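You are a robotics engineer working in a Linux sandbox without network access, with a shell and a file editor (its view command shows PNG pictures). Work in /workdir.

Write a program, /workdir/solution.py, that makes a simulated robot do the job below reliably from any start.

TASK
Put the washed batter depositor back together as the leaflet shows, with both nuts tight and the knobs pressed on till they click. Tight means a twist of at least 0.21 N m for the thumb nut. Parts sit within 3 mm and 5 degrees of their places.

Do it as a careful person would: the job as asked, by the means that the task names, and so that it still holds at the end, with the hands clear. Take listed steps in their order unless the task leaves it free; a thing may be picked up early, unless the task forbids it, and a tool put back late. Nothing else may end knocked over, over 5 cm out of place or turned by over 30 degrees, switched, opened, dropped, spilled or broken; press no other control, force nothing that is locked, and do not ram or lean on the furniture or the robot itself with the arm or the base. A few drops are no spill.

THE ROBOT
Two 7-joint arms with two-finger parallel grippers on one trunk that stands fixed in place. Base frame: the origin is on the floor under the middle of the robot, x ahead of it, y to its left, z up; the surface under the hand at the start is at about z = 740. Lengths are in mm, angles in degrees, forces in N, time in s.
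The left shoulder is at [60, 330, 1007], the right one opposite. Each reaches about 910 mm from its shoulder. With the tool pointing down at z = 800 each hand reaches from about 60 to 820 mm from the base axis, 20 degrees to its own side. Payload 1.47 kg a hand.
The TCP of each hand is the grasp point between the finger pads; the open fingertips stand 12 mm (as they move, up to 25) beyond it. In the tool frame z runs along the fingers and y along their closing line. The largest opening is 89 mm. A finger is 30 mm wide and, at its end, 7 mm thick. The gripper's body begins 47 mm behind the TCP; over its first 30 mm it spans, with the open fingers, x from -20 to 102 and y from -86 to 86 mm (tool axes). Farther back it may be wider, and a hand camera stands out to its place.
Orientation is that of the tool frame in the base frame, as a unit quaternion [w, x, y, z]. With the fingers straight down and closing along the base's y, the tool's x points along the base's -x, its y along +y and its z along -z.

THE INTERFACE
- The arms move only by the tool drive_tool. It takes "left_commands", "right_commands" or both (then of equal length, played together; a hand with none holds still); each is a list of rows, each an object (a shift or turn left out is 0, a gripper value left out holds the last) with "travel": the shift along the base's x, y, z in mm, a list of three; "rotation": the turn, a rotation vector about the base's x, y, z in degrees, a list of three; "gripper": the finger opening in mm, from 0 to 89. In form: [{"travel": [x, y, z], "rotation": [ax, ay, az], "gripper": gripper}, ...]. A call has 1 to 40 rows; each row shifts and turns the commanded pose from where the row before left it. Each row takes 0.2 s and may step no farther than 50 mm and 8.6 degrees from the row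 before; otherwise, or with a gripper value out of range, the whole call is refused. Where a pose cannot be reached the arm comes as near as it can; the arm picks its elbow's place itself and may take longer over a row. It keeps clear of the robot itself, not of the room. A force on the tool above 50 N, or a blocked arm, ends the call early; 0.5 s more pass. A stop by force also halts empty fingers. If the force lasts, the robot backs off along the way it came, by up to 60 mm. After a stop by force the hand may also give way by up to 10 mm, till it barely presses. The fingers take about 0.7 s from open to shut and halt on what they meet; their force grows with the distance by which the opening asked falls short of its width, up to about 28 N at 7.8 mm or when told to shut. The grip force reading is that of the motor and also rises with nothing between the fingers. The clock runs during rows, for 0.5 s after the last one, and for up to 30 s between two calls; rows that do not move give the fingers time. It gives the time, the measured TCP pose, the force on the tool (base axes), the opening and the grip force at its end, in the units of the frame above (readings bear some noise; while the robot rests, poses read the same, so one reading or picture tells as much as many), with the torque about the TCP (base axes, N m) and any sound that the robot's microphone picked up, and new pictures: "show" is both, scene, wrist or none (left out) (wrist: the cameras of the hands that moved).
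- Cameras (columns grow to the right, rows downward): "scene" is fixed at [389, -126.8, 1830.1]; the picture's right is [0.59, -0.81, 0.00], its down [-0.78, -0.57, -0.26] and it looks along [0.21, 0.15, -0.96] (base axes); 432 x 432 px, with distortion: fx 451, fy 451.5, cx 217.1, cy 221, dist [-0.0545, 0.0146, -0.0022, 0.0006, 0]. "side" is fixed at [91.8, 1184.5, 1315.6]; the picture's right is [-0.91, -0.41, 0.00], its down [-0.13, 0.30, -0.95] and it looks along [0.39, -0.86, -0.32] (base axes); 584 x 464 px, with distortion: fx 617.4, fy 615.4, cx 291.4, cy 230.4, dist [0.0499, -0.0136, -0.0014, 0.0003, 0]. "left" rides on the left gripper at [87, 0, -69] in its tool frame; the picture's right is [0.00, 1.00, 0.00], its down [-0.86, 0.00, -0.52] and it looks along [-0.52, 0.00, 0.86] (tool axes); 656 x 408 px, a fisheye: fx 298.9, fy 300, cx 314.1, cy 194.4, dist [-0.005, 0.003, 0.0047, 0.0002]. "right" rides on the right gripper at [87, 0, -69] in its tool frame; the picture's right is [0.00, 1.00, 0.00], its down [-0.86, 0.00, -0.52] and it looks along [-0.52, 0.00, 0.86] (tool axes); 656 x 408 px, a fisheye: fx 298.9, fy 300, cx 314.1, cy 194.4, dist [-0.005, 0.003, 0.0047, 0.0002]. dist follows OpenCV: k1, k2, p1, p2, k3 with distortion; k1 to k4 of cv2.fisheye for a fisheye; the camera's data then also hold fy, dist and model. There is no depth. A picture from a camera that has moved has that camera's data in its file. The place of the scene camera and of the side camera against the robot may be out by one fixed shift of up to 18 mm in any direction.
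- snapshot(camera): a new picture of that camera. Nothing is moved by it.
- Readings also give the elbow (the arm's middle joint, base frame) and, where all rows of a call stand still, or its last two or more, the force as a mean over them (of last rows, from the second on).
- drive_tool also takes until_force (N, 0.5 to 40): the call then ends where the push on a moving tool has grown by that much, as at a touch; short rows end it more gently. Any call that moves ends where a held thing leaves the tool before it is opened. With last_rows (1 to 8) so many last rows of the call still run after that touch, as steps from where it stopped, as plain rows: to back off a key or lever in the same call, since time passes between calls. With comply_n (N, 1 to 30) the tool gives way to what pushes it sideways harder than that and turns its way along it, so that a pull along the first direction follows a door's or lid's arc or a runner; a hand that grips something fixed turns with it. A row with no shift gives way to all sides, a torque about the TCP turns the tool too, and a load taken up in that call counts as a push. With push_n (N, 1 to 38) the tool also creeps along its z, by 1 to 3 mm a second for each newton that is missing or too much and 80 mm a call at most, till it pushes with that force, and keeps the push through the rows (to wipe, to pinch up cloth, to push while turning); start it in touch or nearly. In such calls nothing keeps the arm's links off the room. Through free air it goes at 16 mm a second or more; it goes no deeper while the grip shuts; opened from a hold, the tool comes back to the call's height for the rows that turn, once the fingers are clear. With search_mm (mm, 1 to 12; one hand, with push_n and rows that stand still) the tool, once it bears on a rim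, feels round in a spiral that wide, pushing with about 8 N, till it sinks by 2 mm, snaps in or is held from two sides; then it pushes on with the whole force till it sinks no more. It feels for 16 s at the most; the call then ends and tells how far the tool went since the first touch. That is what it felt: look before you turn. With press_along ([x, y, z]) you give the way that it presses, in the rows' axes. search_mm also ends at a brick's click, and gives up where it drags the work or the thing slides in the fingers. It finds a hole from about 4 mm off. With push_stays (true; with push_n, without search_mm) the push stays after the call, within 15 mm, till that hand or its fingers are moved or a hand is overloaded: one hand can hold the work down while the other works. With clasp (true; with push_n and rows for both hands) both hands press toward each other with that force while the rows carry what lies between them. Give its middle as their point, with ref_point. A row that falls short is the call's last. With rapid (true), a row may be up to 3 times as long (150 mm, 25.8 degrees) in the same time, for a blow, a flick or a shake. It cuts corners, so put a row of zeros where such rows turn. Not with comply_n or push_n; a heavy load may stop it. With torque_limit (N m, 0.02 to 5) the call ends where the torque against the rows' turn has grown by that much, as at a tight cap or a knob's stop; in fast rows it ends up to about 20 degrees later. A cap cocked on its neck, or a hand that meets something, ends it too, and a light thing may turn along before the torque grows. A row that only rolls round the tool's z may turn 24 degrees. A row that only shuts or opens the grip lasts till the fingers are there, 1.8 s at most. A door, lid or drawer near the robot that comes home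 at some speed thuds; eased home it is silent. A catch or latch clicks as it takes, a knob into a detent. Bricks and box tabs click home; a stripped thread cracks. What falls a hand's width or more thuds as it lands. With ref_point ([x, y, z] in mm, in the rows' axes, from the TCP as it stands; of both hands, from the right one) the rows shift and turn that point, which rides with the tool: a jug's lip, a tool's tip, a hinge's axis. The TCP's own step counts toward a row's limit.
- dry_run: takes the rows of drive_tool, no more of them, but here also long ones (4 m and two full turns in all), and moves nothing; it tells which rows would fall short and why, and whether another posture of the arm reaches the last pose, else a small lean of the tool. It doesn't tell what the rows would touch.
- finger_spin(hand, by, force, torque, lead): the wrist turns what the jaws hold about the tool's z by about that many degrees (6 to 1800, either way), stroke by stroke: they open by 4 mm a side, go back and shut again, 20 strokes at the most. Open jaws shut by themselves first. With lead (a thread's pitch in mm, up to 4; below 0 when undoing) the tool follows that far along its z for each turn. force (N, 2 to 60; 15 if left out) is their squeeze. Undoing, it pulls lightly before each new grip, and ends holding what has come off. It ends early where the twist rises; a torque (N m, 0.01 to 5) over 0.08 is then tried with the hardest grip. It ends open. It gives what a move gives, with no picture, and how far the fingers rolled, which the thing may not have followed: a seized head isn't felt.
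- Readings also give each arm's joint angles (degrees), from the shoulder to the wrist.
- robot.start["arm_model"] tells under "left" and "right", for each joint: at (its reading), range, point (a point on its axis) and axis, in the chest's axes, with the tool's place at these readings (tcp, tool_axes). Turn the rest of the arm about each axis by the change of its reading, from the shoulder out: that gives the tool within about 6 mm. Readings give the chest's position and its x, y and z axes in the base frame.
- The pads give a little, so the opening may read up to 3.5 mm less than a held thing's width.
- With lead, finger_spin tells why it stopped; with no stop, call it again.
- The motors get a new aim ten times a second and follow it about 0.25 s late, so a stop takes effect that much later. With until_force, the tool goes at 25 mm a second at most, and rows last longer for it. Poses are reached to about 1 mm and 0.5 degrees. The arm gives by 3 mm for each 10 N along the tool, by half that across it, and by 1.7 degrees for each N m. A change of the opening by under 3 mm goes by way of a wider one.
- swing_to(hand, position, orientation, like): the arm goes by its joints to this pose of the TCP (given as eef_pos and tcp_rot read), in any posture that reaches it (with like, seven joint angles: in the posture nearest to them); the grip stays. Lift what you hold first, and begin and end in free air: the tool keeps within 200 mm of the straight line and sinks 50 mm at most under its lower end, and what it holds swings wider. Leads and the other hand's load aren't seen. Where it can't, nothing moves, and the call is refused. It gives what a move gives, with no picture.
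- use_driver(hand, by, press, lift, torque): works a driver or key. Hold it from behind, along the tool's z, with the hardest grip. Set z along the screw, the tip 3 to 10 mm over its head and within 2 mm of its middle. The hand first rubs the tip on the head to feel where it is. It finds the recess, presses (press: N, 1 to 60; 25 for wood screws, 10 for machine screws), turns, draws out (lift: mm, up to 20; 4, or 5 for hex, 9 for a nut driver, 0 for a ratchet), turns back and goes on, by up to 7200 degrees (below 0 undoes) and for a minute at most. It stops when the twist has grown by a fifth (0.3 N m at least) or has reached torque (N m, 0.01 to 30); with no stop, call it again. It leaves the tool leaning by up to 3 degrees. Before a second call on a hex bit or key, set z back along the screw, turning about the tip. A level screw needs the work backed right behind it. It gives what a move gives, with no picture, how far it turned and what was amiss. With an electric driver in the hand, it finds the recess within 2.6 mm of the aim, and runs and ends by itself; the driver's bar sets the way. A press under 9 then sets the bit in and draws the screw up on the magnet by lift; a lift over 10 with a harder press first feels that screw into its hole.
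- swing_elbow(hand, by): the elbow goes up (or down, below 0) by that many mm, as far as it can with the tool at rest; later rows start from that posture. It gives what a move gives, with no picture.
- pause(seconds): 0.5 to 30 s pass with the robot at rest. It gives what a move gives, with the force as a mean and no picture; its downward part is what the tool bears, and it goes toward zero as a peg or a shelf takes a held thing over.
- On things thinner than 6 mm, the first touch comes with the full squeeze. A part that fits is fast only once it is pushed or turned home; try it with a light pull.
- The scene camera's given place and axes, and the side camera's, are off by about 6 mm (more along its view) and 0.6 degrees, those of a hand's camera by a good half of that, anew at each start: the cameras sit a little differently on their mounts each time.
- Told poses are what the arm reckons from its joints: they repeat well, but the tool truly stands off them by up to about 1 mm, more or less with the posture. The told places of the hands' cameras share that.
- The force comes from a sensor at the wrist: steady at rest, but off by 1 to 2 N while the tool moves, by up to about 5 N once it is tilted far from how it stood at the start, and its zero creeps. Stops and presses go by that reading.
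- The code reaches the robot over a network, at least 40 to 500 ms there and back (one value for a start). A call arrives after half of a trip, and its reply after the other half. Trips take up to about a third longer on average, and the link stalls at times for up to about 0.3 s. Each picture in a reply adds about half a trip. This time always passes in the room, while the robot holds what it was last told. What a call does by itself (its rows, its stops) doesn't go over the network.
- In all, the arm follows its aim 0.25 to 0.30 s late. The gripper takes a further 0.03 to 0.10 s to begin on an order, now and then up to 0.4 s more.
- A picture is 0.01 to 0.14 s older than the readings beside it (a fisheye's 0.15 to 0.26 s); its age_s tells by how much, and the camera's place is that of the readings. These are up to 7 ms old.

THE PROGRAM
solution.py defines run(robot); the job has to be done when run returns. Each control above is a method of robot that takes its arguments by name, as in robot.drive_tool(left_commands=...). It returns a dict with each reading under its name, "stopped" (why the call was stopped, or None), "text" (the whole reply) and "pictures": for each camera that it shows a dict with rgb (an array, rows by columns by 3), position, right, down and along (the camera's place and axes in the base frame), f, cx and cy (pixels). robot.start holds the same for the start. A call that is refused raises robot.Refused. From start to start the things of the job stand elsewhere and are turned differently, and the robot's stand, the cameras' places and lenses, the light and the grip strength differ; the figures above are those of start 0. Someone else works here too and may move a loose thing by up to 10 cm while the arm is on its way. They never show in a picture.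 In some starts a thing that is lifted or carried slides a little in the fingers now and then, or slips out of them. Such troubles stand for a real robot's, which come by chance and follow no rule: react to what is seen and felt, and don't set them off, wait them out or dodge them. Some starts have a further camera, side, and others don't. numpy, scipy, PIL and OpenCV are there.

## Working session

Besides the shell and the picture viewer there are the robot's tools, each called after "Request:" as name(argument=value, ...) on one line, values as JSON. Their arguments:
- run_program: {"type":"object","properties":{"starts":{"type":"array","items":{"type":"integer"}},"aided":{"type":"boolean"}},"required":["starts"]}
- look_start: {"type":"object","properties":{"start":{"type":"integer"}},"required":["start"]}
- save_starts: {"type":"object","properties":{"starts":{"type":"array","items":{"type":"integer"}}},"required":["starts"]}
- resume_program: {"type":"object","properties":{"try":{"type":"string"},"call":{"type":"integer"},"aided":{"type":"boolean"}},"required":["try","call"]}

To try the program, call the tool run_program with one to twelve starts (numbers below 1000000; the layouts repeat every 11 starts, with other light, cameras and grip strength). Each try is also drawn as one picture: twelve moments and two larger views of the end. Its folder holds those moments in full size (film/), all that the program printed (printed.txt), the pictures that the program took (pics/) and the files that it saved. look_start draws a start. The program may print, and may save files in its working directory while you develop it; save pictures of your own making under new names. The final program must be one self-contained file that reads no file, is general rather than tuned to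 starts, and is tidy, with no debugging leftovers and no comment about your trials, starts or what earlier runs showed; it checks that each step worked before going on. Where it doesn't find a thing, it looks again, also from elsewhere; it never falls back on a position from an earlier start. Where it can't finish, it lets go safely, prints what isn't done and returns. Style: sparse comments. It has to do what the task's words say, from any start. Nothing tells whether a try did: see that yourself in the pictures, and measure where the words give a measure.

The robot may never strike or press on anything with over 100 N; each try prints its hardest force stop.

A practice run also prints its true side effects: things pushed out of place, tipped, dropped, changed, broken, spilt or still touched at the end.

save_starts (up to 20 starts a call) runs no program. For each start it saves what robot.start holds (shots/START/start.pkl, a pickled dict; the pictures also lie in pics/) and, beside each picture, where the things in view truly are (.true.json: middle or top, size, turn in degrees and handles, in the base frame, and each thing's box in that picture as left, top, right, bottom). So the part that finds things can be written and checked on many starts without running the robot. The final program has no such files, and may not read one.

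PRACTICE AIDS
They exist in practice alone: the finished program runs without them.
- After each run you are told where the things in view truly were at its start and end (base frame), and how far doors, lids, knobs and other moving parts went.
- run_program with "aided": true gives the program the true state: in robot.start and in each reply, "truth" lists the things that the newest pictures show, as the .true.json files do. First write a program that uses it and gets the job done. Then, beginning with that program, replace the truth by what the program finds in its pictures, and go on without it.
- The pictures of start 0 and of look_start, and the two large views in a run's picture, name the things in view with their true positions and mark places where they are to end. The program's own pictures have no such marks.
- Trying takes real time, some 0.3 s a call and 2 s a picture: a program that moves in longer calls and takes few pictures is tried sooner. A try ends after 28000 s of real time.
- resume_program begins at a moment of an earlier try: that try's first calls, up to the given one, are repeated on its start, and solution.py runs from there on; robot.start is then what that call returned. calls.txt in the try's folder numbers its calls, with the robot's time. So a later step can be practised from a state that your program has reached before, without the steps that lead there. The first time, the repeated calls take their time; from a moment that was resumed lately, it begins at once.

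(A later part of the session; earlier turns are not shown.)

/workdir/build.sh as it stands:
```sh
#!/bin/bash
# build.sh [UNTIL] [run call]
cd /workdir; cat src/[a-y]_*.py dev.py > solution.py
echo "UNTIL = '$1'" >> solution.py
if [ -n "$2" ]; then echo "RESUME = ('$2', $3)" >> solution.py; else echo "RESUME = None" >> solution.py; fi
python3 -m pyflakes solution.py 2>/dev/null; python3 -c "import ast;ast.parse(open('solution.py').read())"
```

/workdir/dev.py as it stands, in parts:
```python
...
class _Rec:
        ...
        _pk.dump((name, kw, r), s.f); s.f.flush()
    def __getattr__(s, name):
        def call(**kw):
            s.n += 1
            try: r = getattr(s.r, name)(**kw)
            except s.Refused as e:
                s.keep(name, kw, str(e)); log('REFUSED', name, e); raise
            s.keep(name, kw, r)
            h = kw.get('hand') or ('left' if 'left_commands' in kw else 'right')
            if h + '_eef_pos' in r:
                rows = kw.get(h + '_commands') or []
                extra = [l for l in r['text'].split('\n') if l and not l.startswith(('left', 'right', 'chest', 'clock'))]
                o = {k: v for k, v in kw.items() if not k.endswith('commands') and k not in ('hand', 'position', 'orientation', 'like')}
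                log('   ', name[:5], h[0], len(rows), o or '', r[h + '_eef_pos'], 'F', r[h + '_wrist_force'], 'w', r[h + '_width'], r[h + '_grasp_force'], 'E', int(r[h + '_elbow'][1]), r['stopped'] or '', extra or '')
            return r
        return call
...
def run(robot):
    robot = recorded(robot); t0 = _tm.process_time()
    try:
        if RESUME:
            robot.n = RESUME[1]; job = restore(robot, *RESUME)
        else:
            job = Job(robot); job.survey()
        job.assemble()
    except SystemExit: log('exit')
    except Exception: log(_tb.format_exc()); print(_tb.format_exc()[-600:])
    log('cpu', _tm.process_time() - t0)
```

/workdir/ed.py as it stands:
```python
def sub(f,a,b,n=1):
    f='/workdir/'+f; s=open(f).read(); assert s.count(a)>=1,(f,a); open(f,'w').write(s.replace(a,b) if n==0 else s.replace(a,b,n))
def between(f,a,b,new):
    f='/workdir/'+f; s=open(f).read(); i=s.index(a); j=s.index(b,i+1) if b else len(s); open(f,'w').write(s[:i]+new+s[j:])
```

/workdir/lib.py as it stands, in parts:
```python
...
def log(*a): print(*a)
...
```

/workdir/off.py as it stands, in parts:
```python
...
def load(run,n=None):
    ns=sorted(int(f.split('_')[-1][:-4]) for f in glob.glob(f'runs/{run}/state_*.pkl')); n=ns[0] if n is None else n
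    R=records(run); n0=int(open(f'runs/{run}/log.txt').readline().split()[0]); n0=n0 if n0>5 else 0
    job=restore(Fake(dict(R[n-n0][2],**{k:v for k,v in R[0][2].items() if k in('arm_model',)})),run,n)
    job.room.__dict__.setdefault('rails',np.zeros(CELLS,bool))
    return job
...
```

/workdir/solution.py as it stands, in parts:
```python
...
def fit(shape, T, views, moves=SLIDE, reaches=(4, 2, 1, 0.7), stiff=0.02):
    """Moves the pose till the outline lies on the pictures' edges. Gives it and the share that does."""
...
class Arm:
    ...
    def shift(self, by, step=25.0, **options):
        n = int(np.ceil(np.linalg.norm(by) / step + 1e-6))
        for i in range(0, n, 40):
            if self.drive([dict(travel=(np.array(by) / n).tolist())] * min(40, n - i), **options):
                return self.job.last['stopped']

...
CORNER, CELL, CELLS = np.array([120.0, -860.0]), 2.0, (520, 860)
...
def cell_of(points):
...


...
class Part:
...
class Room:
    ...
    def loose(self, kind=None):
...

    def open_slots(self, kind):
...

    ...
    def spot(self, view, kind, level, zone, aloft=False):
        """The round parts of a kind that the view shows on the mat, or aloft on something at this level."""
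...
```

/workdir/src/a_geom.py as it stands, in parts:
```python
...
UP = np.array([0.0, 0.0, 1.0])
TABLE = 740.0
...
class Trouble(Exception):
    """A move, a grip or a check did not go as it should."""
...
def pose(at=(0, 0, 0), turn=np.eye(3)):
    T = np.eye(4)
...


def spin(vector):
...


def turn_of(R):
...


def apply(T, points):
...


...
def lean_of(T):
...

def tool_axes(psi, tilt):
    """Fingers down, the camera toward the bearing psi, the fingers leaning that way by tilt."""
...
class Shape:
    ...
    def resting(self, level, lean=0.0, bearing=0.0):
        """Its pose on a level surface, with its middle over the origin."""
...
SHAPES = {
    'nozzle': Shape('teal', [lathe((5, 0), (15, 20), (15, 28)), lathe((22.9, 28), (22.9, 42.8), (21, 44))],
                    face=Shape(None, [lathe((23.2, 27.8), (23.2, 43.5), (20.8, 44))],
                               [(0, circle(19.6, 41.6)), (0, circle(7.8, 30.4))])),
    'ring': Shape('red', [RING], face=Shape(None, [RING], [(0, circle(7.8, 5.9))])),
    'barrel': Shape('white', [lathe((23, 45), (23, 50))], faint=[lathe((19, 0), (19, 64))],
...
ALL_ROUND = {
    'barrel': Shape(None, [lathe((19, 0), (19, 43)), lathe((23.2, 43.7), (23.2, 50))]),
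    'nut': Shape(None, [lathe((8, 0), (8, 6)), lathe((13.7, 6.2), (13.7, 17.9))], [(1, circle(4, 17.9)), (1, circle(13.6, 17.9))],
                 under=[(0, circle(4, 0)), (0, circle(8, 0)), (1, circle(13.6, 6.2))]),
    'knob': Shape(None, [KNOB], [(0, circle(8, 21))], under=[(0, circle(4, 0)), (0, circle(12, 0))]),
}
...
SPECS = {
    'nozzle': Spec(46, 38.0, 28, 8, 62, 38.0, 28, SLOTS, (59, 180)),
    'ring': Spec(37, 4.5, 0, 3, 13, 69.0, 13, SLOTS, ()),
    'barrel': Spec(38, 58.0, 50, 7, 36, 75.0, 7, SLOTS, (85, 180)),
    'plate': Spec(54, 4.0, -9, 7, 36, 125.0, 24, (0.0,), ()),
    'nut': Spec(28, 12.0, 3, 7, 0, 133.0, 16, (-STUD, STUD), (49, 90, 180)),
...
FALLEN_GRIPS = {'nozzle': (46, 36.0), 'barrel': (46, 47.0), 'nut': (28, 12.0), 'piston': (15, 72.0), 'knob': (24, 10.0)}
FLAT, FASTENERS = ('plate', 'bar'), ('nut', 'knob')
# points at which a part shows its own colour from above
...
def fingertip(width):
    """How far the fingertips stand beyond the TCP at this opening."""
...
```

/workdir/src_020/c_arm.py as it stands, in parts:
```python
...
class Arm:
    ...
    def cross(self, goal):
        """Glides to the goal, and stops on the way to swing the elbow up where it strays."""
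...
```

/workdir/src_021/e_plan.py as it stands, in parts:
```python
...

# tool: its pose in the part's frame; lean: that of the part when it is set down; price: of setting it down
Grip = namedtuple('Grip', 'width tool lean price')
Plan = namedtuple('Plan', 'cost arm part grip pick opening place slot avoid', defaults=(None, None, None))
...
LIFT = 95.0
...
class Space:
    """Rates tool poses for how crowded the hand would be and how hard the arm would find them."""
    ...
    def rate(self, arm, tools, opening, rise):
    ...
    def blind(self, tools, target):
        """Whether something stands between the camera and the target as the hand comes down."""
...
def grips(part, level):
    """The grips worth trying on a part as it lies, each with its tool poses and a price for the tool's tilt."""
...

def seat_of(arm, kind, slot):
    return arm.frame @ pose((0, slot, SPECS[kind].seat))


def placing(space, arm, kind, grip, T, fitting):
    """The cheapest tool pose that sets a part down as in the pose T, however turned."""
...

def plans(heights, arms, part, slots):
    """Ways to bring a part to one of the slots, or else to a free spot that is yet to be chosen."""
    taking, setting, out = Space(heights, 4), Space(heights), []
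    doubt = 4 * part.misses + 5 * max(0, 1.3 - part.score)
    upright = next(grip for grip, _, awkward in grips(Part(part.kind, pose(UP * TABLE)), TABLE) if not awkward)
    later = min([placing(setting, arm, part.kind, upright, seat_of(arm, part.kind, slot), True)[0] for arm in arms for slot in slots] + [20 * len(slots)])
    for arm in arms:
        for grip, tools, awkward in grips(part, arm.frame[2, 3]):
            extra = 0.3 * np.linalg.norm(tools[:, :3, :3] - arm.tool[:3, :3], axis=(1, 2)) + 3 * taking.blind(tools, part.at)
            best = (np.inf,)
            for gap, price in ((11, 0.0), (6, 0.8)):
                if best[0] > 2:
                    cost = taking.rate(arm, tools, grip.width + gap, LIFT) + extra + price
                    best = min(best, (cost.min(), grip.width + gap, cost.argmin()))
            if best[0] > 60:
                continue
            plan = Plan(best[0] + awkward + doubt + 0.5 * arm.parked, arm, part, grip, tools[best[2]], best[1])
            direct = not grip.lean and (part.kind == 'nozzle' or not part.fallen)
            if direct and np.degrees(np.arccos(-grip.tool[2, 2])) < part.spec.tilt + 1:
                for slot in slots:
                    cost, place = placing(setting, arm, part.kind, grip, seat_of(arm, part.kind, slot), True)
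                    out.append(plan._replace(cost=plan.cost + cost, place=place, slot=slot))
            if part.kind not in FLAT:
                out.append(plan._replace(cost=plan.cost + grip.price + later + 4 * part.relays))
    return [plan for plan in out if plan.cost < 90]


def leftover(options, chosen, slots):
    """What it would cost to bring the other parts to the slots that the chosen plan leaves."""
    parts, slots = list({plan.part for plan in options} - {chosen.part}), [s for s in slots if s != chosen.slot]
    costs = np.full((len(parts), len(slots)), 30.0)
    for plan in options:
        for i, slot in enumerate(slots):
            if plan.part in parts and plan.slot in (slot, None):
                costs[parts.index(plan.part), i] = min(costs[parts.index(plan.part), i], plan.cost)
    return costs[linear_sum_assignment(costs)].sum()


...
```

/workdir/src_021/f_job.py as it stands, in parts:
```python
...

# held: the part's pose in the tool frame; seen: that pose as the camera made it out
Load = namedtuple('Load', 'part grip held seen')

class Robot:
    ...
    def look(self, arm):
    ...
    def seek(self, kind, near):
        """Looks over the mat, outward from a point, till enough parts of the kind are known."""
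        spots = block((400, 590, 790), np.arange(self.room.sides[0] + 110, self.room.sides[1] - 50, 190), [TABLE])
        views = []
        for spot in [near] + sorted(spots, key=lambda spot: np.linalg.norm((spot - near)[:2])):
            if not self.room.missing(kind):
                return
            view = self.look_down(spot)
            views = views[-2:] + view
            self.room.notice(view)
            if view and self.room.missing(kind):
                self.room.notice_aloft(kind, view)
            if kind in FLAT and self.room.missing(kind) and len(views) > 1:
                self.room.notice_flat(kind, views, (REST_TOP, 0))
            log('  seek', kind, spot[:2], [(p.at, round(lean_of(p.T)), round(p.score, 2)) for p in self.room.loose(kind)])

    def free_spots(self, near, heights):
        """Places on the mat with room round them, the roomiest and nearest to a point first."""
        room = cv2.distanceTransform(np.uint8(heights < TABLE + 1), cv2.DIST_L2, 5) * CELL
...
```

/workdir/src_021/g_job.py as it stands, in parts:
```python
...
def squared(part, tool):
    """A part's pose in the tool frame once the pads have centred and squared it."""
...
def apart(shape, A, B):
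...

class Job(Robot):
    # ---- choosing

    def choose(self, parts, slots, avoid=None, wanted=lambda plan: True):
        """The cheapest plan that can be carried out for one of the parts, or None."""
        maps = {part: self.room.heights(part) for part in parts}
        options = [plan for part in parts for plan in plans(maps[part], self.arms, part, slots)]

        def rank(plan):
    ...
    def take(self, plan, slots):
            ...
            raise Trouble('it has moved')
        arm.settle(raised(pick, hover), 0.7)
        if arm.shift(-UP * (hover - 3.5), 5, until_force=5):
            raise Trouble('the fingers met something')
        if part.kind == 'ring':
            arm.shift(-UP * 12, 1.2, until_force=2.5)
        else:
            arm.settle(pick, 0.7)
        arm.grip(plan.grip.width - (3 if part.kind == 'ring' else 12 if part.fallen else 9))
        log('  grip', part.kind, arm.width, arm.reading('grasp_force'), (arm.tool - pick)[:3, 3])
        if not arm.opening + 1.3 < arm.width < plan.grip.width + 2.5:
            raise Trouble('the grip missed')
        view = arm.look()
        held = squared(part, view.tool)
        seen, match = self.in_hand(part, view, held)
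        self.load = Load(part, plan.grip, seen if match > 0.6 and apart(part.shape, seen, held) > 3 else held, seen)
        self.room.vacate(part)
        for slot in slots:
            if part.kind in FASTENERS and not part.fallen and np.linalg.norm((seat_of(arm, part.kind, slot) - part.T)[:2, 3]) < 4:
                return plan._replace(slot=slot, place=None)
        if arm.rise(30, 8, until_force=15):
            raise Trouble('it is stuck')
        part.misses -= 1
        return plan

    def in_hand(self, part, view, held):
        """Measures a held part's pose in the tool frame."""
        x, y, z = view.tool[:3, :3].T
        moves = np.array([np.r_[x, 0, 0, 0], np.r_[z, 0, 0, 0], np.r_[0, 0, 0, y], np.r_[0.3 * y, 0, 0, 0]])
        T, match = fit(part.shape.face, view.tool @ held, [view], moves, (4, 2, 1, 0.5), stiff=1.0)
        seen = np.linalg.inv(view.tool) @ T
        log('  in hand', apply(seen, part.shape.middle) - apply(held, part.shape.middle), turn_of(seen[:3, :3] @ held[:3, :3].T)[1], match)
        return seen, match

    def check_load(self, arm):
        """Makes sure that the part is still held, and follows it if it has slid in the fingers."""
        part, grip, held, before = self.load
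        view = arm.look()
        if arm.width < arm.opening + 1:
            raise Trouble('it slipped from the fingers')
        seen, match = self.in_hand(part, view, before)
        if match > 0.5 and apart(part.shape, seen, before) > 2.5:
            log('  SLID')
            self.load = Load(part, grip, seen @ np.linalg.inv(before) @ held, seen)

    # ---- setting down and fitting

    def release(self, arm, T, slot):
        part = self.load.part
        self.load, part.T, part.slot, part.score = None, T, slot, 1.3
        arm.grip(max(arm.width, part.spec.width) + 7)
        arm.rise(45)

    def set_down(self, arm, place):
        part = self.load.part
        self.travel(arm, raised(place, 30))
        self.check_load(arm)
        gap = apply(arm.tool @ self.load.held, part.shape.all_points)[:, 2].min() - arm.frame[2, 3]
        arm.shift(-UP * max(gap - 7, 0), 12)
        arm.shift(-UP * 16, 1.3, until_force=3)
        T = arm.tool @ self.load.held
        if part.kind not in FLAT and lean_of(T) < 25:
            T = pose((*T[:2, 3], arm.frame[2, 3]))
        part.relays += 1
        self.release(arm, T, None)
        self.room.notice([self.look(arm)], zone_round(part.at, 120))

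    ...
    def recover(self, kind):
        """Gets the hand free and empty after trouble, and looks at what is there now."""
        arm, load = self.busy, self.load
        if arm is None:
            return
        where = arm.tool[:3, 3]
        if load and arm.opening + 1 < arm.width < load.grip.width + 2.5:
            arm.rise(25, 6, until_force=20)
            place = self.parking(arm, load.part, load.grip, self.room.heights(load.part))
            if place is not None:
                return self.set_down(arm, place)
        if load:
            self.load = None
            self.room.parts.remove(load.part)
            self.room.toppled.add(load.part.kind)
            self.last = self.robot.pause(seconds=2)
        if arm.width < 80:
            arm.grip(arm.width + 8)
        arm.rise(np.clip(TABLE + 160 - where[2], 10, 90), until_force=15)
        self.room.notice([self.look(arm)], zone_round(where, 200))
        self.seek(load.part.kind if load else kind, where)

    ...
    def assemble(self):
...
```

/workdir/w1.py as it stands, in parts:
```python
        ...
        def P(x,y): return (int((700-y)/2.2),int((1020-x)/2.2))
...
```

```bash
cd /workdir && python3 - <<'E'
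from ed import *
sub('src/a_geom.py',"FLAT, FASTENERS =","""# where along a lying part the fingers may catch hold of it, and how far past its axis they then reach
CATCHES = {'nozzle': ((30, 6),), 'barrel': ((32, 7), (14, 7), (50, 7)), 'nut': ((10, 6),), 'knob': ((10, 6),),
           'piston': ((8, -9), (8, 6), (50, 5), (85, 4))}
FLAT, FASTENERS =""")
sub('src/e_plan.py',"""price: of setting it down
Grip = namedtuple('Grip', 'width tool lean price')""","""price: of setting it down;
# askew: whether the pads meet the part anyhow
Grip = namedtuple('Grip', 'width tool lean price askew', defaults=(False,))""")
sub('src/e_plan.py','''def seat_of(''','''def catches(part, level):
    """Grips from any side that merely get hold of a lying part, to bring it out of a tight spot."""
    lean, axis = lean_of(part.T), part.T[:3, 2]
    bearing = np.degrees(np.arctan2(axis[1], axis[0]))
    T = pose(part.T[:3, 3], spin(UP * bearing) @ spin([0, lean, 0]))
    surface = apply(T, np.vstack([np.linspace(solid[:40], solid[-40:], 12).reshape(-1, 3) for solid in part.shape.bulk]))
    swept = np.vstack([surface - UP * by for by in (0, 10, 20, 30)])
    for height, depth in CATCHES[part.kind]:
        at = apply(T, UP * height)
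        for turn in np.arange(0, 360, 22.5) if depth > 0 else (90, 270):
            for tilt in (-30, 0, 25, 48):
                R, side = tool_axes(bearing + turn, tilt), -np.sign(tilt) * 7 * (depth > 0)
                tip = at + R @ [-side, 0, depth]
                tip[2] = max(tip[2], level + 1.5 + 15.3 * abs(R[2, 0]))
                local = (swept - tip) @ R
                across = local[(abs(local[:, 0]) < 17) & (local[:, 2] < 0.5), 1]
                if len(across) and np.ptp(across) < 78:
                    width, askew = np.ptp(across), abs(np.sin(np.radians(2 * turn)))
                    tool = pose(tip + R @ [0, (across.min() + across.max()) / 2, -fingertip(min(width, part.spec.width))], R)
                    yield Grip(width, np.linalg.inv(T) @ tool, lean, 22, True), tool[None], 6 * askew + abs(tilt) / 20


def seat_of(''')
between('src/e_plan.py','def plans(','def leftover(','''def picks(space, arms, part, ways):
    """Plans, as yet without a place, for those of the grips that the hands have room for."""
    for arm in arms:
        for grip, tools, awkward in ways(part, arm.frame[2, 3]):
            extra = 0.3 * np.linalg.norm(tools[:, :3, :3] - arm.tool[:3, :3], axis=(1, 2)) + 3 * space.blind(tools, part.at)
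            best = (np.inf,)
            for gap, price in ((11, 0.0), (6, 0.8)):
                if best[0] > 2:
                    cost = space.rate(arm, tools, grip.width + gap, LIFT) + extra + price
                    best = min(best, (cost.min(), grip.width + gap, cost.argmin()))
            if best[0] < 60:
                yield Plan(best[0] + awkward + 0.5 * arm.parked, arm, part, grip, tools[best[2]], best[1])


def plans(heights, arms, part, slots):
    """Ways to bring a part to one of the slots, or else to a free spot that is yet to be chosen."""
    taking, setting, out = Space(heights, 4), Space(heights), []
    upright = next(grip for grip, _, awkward in grips(Part(part.kind, pose(UP * TABLE)), TABLE) if not awkward)
    later = min([placing(setting, arm, part.kind, upright, seat_of(arm, part.kind, slot), True)[0] for arm in arms for slot in slots] + [20 * len(slots)])
    options = list(picks(taking, arms, part, grips))
    if part.fallen and (part.misses > 1 or min([plan.cost + plan.grip.price for plan in options], default=99) > 30):
        options += picks(taking, arms, part, catches)
    for plan in options:
        arm, grip, cost = plan.arm, plan.grip, plan.cost + 4 * part.misses + 5 * max(0, 1.3 - part.score)
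        direct = not grip.lean and (part.kind == 'nozzle' or not part.fallen)
        if direct and np.degrees(np.arccos(-grip.tool[2, 2])) < part.spec.tilt + 1:
            for slot in slots:
                price, place = placing(setting, arm, part.kind, grip, seat_of(arm, part.kind, slot), True)
                out.append(plan._replace(cost=cost + price, place=place, slot=slot))
        if part.kind not in FLAT:
            out.append(plan._replace(cost=cost + grip.price + later + 4 * part.relays))
    return sorted(out, key=lambda plan: plan.cost) if any(plan.cost < 90 + 4 * (part.misses + part.relays) for plan in out) else []


''')
sub('src/e_plan.py',"    return sorted(out, key=lambda plan: plan.cost) if any(plan.cost < 90 + 4 * (part.misses + part.relays) for plan in out) else []","    return [plan for plan in out if plan.cost < 90 + 4 * (part.misses + part.relays)]")
sub('src/f_job.py',"""seen: that pose as the camera made it out
Load = namedtuple('Load', 'part grip held seen')""","""seen: that pose as the camera made it out; width: that of the grip
Load = namedtuple('Load', 'part held seen width')""")
sub('src/f_job.py',"""            log('  seek', kind, spot[:2], [(p.at, round(lean_of(p.T)), round(p.score, 2)) for p in self.room.loose(kind)])
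""","""            log('  seek', kind, spot[:2], [(p.at, round(lean_of(p.T)), round(p.score, 2)) for p in self.room.loose(kind)])
        for part in self.room.loose(kind):
            part.misses = 0
""")
sub('src/f_job.py',"Load = namedtuple('Load', 'part held seen width')","Load = namedtuple('Load', 'part grip held seen width')")
sub('src/g_job.py',"        arm.grip(plan.grip.width - (3 if part.kind == 'ring' else 12 if part.fallen else 9))\n","        arm.grip(0 if plan.grip.askew else plan.grip.width - (3 if part.kind == 'ring' else 12 if part.fallen else 9))\n")
sub('src/g_job.py',"""        held = squared(part, view.tool)
        seen, match = self.in_hand(part, view, held)
        self.load = Load(part, plan.grip, seen if match > 0.6 and apart(part.shape, seen, held) > 3 else held, seen)
""","""        held = np.linalg.inv(view.tool) @ part.T if plan.grip.askew else squared(part, view.tool)
        seen, match = in_hand(part, view, held, 1.0)
        log('  in hand', apply(seen, part.shape.middle) - apply(held, part.shape.middle), turn_of(seen[:3, :3] @ held[:3, :3].T)[1], match)
        self.load = Load(part, plan.grip, seen if match > 0.6 and apart(part.shape, seen, held) > 3 else held, seen, arm.width)
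""")
between('src/g_job.py','    def in_hand(','    # ---- setting down','''    def check_load(self, arm):
        """Makes sure that the part is still held, and follows it if it has slid in the fingers."""
        part, _, held, before, width = self.load
        view = arm.look()
        if arm.width < arm.opening + 1:
            raise Trouble('it slipped from the fingers')
        narrow, down = arm.width < width - 5, -view.tool[2, :3]
        slides = [(by, *in_hand(part, view, pose(down * by) @ before, 0.3)) for by in np.arange(0, 17, 4) + 16 * narrow]
        _, seen, match = max(slides, key=lambda slide: slide[2] - 0.006 * slide[0])
        log('  in hand', apply(seen, part.shape.middle) - apply(before, part.shape.middle), turn_of(seen[:3, :3] @ before[:3, :3].T)[1], match)
        if narrow or match > 0.48 and apart(part.shape, seen, before) > 2.5:
            log('  SLID')
            self.load = self.load._replace(held=seen @ np.linalg.inv(before) @ held, seen=seen, width=arm.width)
        if narrow:
            arm.grip(arm.width - 9)
            raise Trouble('it has slid too far')

''')
sub('src/g_job.py','''class Job(Robot):''','''def in_hand(part, view, held, sideways):
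    """Measures a held part's pose in the tool frame. Gives it and the share of its edges that agree."""
    y = view.tool[:3, 1]
    moves = np.array([np.r_[UP, 0, 0, 0], np.r_[0, 0, 0, y], np.r_[sideways * np.cross(y, UP), 0, 0, 0], np.r_[0.3 * y, 0, 0, 0]])
    shape = ALL_ROUND.get(part.kind, part.shape.face) if part.fallen else part.shape.face
    T, match = fit(shape, view.tool @ held, [view], moves, (3.5, 2, 1, 0.5), stiff=1.0)
    return np.linalg.inv(view.tool) @ T, match


class Job(Robot):''')
sub('src/g_job.py',"""        arm.shift(-UP * max(gap - 7, 0), 12)
        arm.shift(-UP * 16, 1.3, until_force=3)
""","""        if not arm.shift(-UP * max(gap - 7, 0), 4, until_force=4):
            arm.shift(-UP * 22, 1.3, until_force=3)
""")
sub('src/g_job.py',"""        where = arm.tool[:3, 3]
        if load and""","""        where, self.last = arm.tool[:3, 3], self.robot.pause(seconds=2)
        if load and""")
sub('src/g_job.py',"            self.last = self.robot.pause(seconds=2)\n","")
sub('dev.py',"""            s.n += 1
            try: r = getattr(s.r, name)(**kw)
""","""            s.n += 1
            fake = name == 'drive_tool' and s.inject(kw)
            try:
                r = getattr(s.r, name)(**kw)
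                if fake: r = dict(r, stopped='INJECTED: the held thing left the tool')
""")
sub('dev.py',"""    def __getattr__(s, name):""","""    job, fate = None, (None, 0)
    def inject(s, kw):
        job = s.job
        if job and job.last['clock'] > CAP: raise SystemExit
        if not (DROPS and job and job.load and len(kw) == 1): return False
        rows = list(kw.values())[0]
        if len(rows) < 8: return False
        key = (id(job.load.part), job.load.part.T.tobytes())
        if s.fate[0] != key:
            rng = np.random.default_rng(int(abs(job.load.part.T[:3, 3].sum()) * 1000))
            drops = job.load.part.__dict__.get('drops', 0)
            p = DROPS.get(job.load.part.kind, 0) * (s.count.get(job.load.part.kind, 0) < 2) * (not job.load.part.fallen)
            s.fate = (key, int(rng.uniform(0.1, 1) * len(rows)) if rng.random() < p else -1)
        k = s.fate[1]
        if k < 0: return False
        s.fate = (key, -1); s.count[job.load.part.kind] = s.count.get(job.load.part.kind, 0) + 1
        arm = job.busy; rows[:] = (rows + [{}] * 4)[:k + 3] + [{}, dict(gripper=arm.opening)]; rows[:] = rows[:40]; k = len(rows) - 5
        rows[k] = dict(rows[k], gripper=min(arm.width + 12, 89)); rows[-1] = dict(gripper=arm.opening)
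        log('DROP', job.load.part.kind, k)
        return True
    count = {}
    def __getattr__(s, name):""")
sub('dev.py',"        job.assemble()\n","        robot.job = job\n        job.assemble()\n")
sub('dev.py',"print(_tb.format_exc()[-600:])","print(_tb.format_exc()[-100:])")
sub('build.sh','python3 -m pyflakes','echo "CAP, DROPS = ${CAP:-2600}, ${DROPS:-None}" >> solution.py\npython3 -m pyflakes')
E
cat > w19.py <<'E'
from off import *
run='021_start43'; job=load(run,before(run,815)); room=job.room
for p in room.loose('piston'): print(p.at,p.T[:3,2],p.score,p.misses)
p=room.loose('piston')[0]; t=time.time()
pl=job.choose([p],room.open_slots('piston')); print(time.time()-t, pl and pl.grip[::2])
import lib
lib.log=lambda *a:None
lv=room.frame[2,3]; fx,fy=room.frame[:2,3]
room.parts=[q for q in room.parts if q.slot is not None]
for kind,lean in (('piston',96),('barrel',85),('nut',49),('nut',90),('knob',90),('nozzle',59)):
  for where in ('front','back','leaflet'):
    out=[]; t=time.time()
    for b in (0,45,90,135,180,250):
        rest=SHAPES[kind].resting(lv,lean,b); P=apply(rest,SHAPES[kind].all_points)
        x={'front':fx-46-P[:,0].max(),'back':fx+46-P[:,0].min(),'leaflet':CORNER[0]+CELL*(300+np.nonzero(room.beyond[300:,cell_of((0,fy))[1]])[0][0])-P[:,0].max()}[where]
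        q=Part(kind,pose((x,fy,0))@rest,1.5); room.parts.append(q)
        pl=job.choose([q],SPECS[kind].slots[:1]); room.parts.remove(q)
        out.append('--' if pl is None else '%d%s'%(pl.cost,'c'*pl.grip.askew))
    print(kind,lean,where,out,round(time.time()-t),flush=True)
E
timeout 570 python3 w19.py
```

```text
[604.79  79.6  752.46] [ 0.93 -0.34 -0.17] 1.3650892404191994 0
plan piston [604.79  79.6  752.46] 100 left 23.4522039103316 [-109.89    0.  ] 27.868646664327123 None [-135.   -0.] 100.03637351151717 [478.84  82.91]
1.6025416851043701 (np.float64(16.868646664327123), np.float64(100.03637351151717), True)
piston 96 front ['47', '50', '45c', '31', '31', '35'] 6
piston 96 back ['--', '--', '--', '--', '55c', '--'] 6
piston 96 leaflet ['--', '--', '--', '--', '--', '--'] 3
barrel 85 front ['47', '44c', '45c', '30', '30', '45c'] 12
barrel 85 back ['--', '--', '--', '--', '--', '--'] 7
barrel 85 leaflet ['--', '--', '--', '--', '--', '--'] 3
nut 49 front ['31', '35c', '30c', '35c', '12', '33c'] 9
nut 49 back ['--', '--', '--', '--', '--', '--'] 6
nut 49 leaflet ['--', '--', '--', '--', '--', '--'] 2
nut 90 front ['29c', '35c', '30c', '34c', '15', '31c'] 8
nut 90 back ['--', '--', '--', '--', '--', '--'] 4
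nut 90 leaflet ['--', '--', '--', '--', '--', '--'] 1
knob 90 front ['46c', '52c', '48c', '43', '33', '50c'] 6
knob 90 back ['--', '--', '--', '--', '--', '--'] 4
knob 90 leaflet ['--', '--', '--', '--', '--', '--'] 2
nozzle 59 front ['47', '46c', '45c', '39', '37', '45c'] 6
nozzle 59 back ['--', '--', '--', '--', '--', '--'] 4
nozzle 59 leaflet ['--', '--', '--', '--', '--', '--'] 2
```

```bash
cd /workdir && for r in runs/02[01]*; do grep -B3 "left the tool" $r/log.txt | grep "drive" | awk -v r=${r#runs/} '{s=$0; sub(/\[.stopped.*/,"",s); sub(/\{.*\}/,"",s); sub(/\(.*/,"",s); sub(/ F \[[^]]*\]/,"",s); print r, s}' | tail -n +1; done | cut -c1-110 | awk '{$1=substr($1,10); print}' | paste -sd' ' | sed 's/ \([0-9][0-9] [0-9]* drive\)/\n\1/g' | awk '{printf "%s | ", $0; if ($0 ~ /stopped/) print ""}' | cut -c1-260
```

```text
23 121 drive l 4 [738.6, 511.1, 824.7] w 45.6 17.1 E 376 | 23 122 drive l 6 [738.2, 511.2, 978.1] w 45.6 17.1 E 383 | 23 123 drive l 24 [713.3, 325.7, 978.5] w 36.7 0.1 E 338 stopped in row 11 | 
23 231 drive l 4 [421.8, 70.1, 794.2] w 36.5 4.1 E 256 | 23 232 drive l 4 [421.6, 69.6, 860.2] w 36.5 4.2 E 284 | 23 233 drive l 26 [567.9, 62.4, 864.1] w 34.0 0.1 E 254 stopped in row 16 | 
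23 334 drive l 4 [805.5, 253.5, 850.1] w 37.3 16.7 E 304 | 23 335 drive l 4 [806.2, 253.4, 915.6] w 37.3 16.8 E 305 | 23 336 drive l 14 [703.1, 96.9, 918.4] w 28.9 0.0 E 304 stopped in row 12 | 
30 444 drive r 4 [419.9, -210.4, 799.9] w 27.2 22.8 E -308 | 30 445 drive r 6 [420.1, -210.4, 931.8] w 27.2 22.4 E -366 | 30 446 drive r 18 [591.2, -102.4, 934.2] w 18.4 0.0 E -244 stopped in row 13 | 
34 353 drive l 2 [595.2, 559.1, 816.1] w 37.7 22.0 E 401 | 34 354 drive l 4 [594.4, 559.5, 845.6] w 37.7 21.6 E 397 | 34 355 drive l 40 [499.2, 446.9, 843.7] w 28.9 0.1 E 353 stopped in row 10 | 
34 716 drive l 4 [541.1, -7.2, 797.9] w 24.1 22.7 E 203 | 34 717 drive l 5 [541.3, -7.3, 855.9] w 15.0 0.0 E 216 | 34 718 drive l 16 [540.7, -7.0, 855.2] w 15.0 0.0 E 216 stopped in row 1 | 
41 124 drive l 4 [796.3, 26.4, 803.7] w 28.1 23.6 E 195 | 41 125 drive l 3 [796.3, 26.6, 812.9] w 28.1 23.9 E 195 | 41 126 drive l 24 [501.6, -9.2, 804.4] w 22.1 0.1 E 263 stopped in row 24 | 
43 368 drive r 4 [563.0, -38.8, 800.0] w 27.3 20.4 E -204 | 43 369 drive r 5 [563.0, -39.0, 874.3] w 18.9 0.0 E -218 | 43 370 drive r 8 [562.8, -38.5, 874.2] w 18.9 0.2 E -218 stopped in row 1 | 
43 405 drive r 2 [565.8, -37.8, 769.8] w 28.1 21.3 E -207 | 43 406 drive r 4 [565.9, -38.5, 800.3] w 18.9 0.0 E -213 | 43 407 drive r 5 [565.4, -38.5, 799.6] w 18.9 0.0 E -213 stopped in row 1 | 
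43 794 drive l 2 [637.4, 496.0, 833.5] w 14.9 20.7 E 352 | 43 795 drive l 4 [637.5, 495.7, 863.1] w 14.9 20.8 E 352 | 43 796 drive l 38 [573.7, 83.7, 984.6] w 5.7 0.0 E 268 stopped in row 33 | 
```

```bash
cd /workdir && cat > w19.py <<'E'
from off import *
import lib
lib.log=lambda *a:None
run='021_start43'; job=load(run,before(run,815)); room=job.room
lv=room.frame[2,3]; fx,fy=room.frame[:2,3]
room.parts=[q for q in room.parts if q.slot is not None and q.kind!='piston']
foot=CORNER[0]+CELL*(300+np.nonzero(room.beyond[300:,cell_of((0,fy))[1]])[0][0]); print(foot)
for kind,lean in eval(sys.argv[1]):
  for y in (0,90):
    line=[]; t=time.time()
    for xx in (750,780,810,900):
      out=[]
      for b in (0,50,90):
        rest=SHAPES[kind].resting(lv,lean,b); P=apply(rest,SHAPES[kind].all_points)
        x=np.clip(xx,fx+46-P[:,0].min(),foot-P[:,0].max())
        q=Part(kind,pose((x,fy+y,0))@rest,1.5); room.parts.append(q)
        pl=job.choose([q],()); room.parts.remove(q)
        out.append('--' if pl is None else '%d%s'%(pl.cost,'c'*pl.grip.askew))
      line.append(' '.join(out))
    print(kind,lean,y,' | '.join(line),round(time.time()-t),flush=True)
E
ev(){ (python3 w19.py "[('piston',96),('nut',49)]" > v/a.txt & python3 w19.py "[('barrel',85),('knob',90)]" > v/b.txt; wait); cat v/a.txt v/b.txt; }
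ev
cp src/e_plan.py /tmp/e_plan.bak
python3 - <<'E'
from ed import *
sub('src/e_plan.py',"np.arange(0, 360, 22.5) if depth","range(0, 360, 15) if depth")
sub('src/e_plan.py',"for tilt in (-30, 0, 25, 48):","for tilt in range(-32, 57, 8):")
sub('src/e_plan.py',"options += picks(taking, arms, part, catches)","options += picks(setting, arms, part, catches)")
E
ev
```

```text
904.0
piston 96 0 -- 38c -- | 54c -- -- | 30 -- 34c | 34c -- -- 10
piston 96 90 32 -- -- | 53c -- -- | -- -- 29c | 33c 25c -- 10
nut 49 0 -- -- -- | -- -- -- | 34c 35c 34c | -- -- -- 8
nut 49 90 -- -- -- | -- -- -- | 33c 29c 32c | -- -- -- 8
904.0
barrel 85 0 -- -- -- | -- -- -- | 34c -- 32c | -- -- -- 11
barrel 85 90 -- -- -- | -- -- -- | 39c 38c 30c | -- -- -- 12
knob 90 0 -- -- -- | -- -- -- | 35c -- 35c | -- -- -- 5
knob 90 90 -- -- -- | -- -- -- | 31c 29c 31c | -- -- -- 5
904.0
piston 96 0 39c 38c -- | 32c 36c -- | 30 37c 31c | 31c 25c -- 32
piston 96 90 32 36c -- | 30c 31c 36c | 34c 31c 25c | 29c 24c -- 34
nut 49 0 -- -- -- | -- -- -- | 29c 28c 34c | -- -- -- 16
nut 49 90 -- -- -- | 29c 41c 35c | 29c 26c 28c | -- -- -- 18
904.0
barrel 85 0 -- -- -- | -- -- -- | 33c 37c 32c | -- -- -- 38
barrel 85 90 -- -- -- | -- -- -- | 32c 24c 29c | -- -- -- 42
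knob 90 0 -- -- -- | -- -- -- | 29c 32c 34c | -- -- -- 14
knob 90 90 -- -- -- | 49c 30c 35c | 28c 26c 28c | -- -- -- 17
```

```bash
cd /workdir && CAP=2700 DROPS="dict(nozzle=.25,ring=.2,barrel=.4,plate=.4,nut=.4,piston=.4,bar=.5,knob=.4)" ./build.sh none && tail -3 solution.py && rm -rf src_022 && cp -r src src_022
```

```text
UNTIL = 'none'
RESUME = None
CAP, DROPS = 2700, dict(nozzle=.25,ring=.2,barrel=.4,plate=.4,nut=.4,piston=.4,bar=.5,knob=.4)
```

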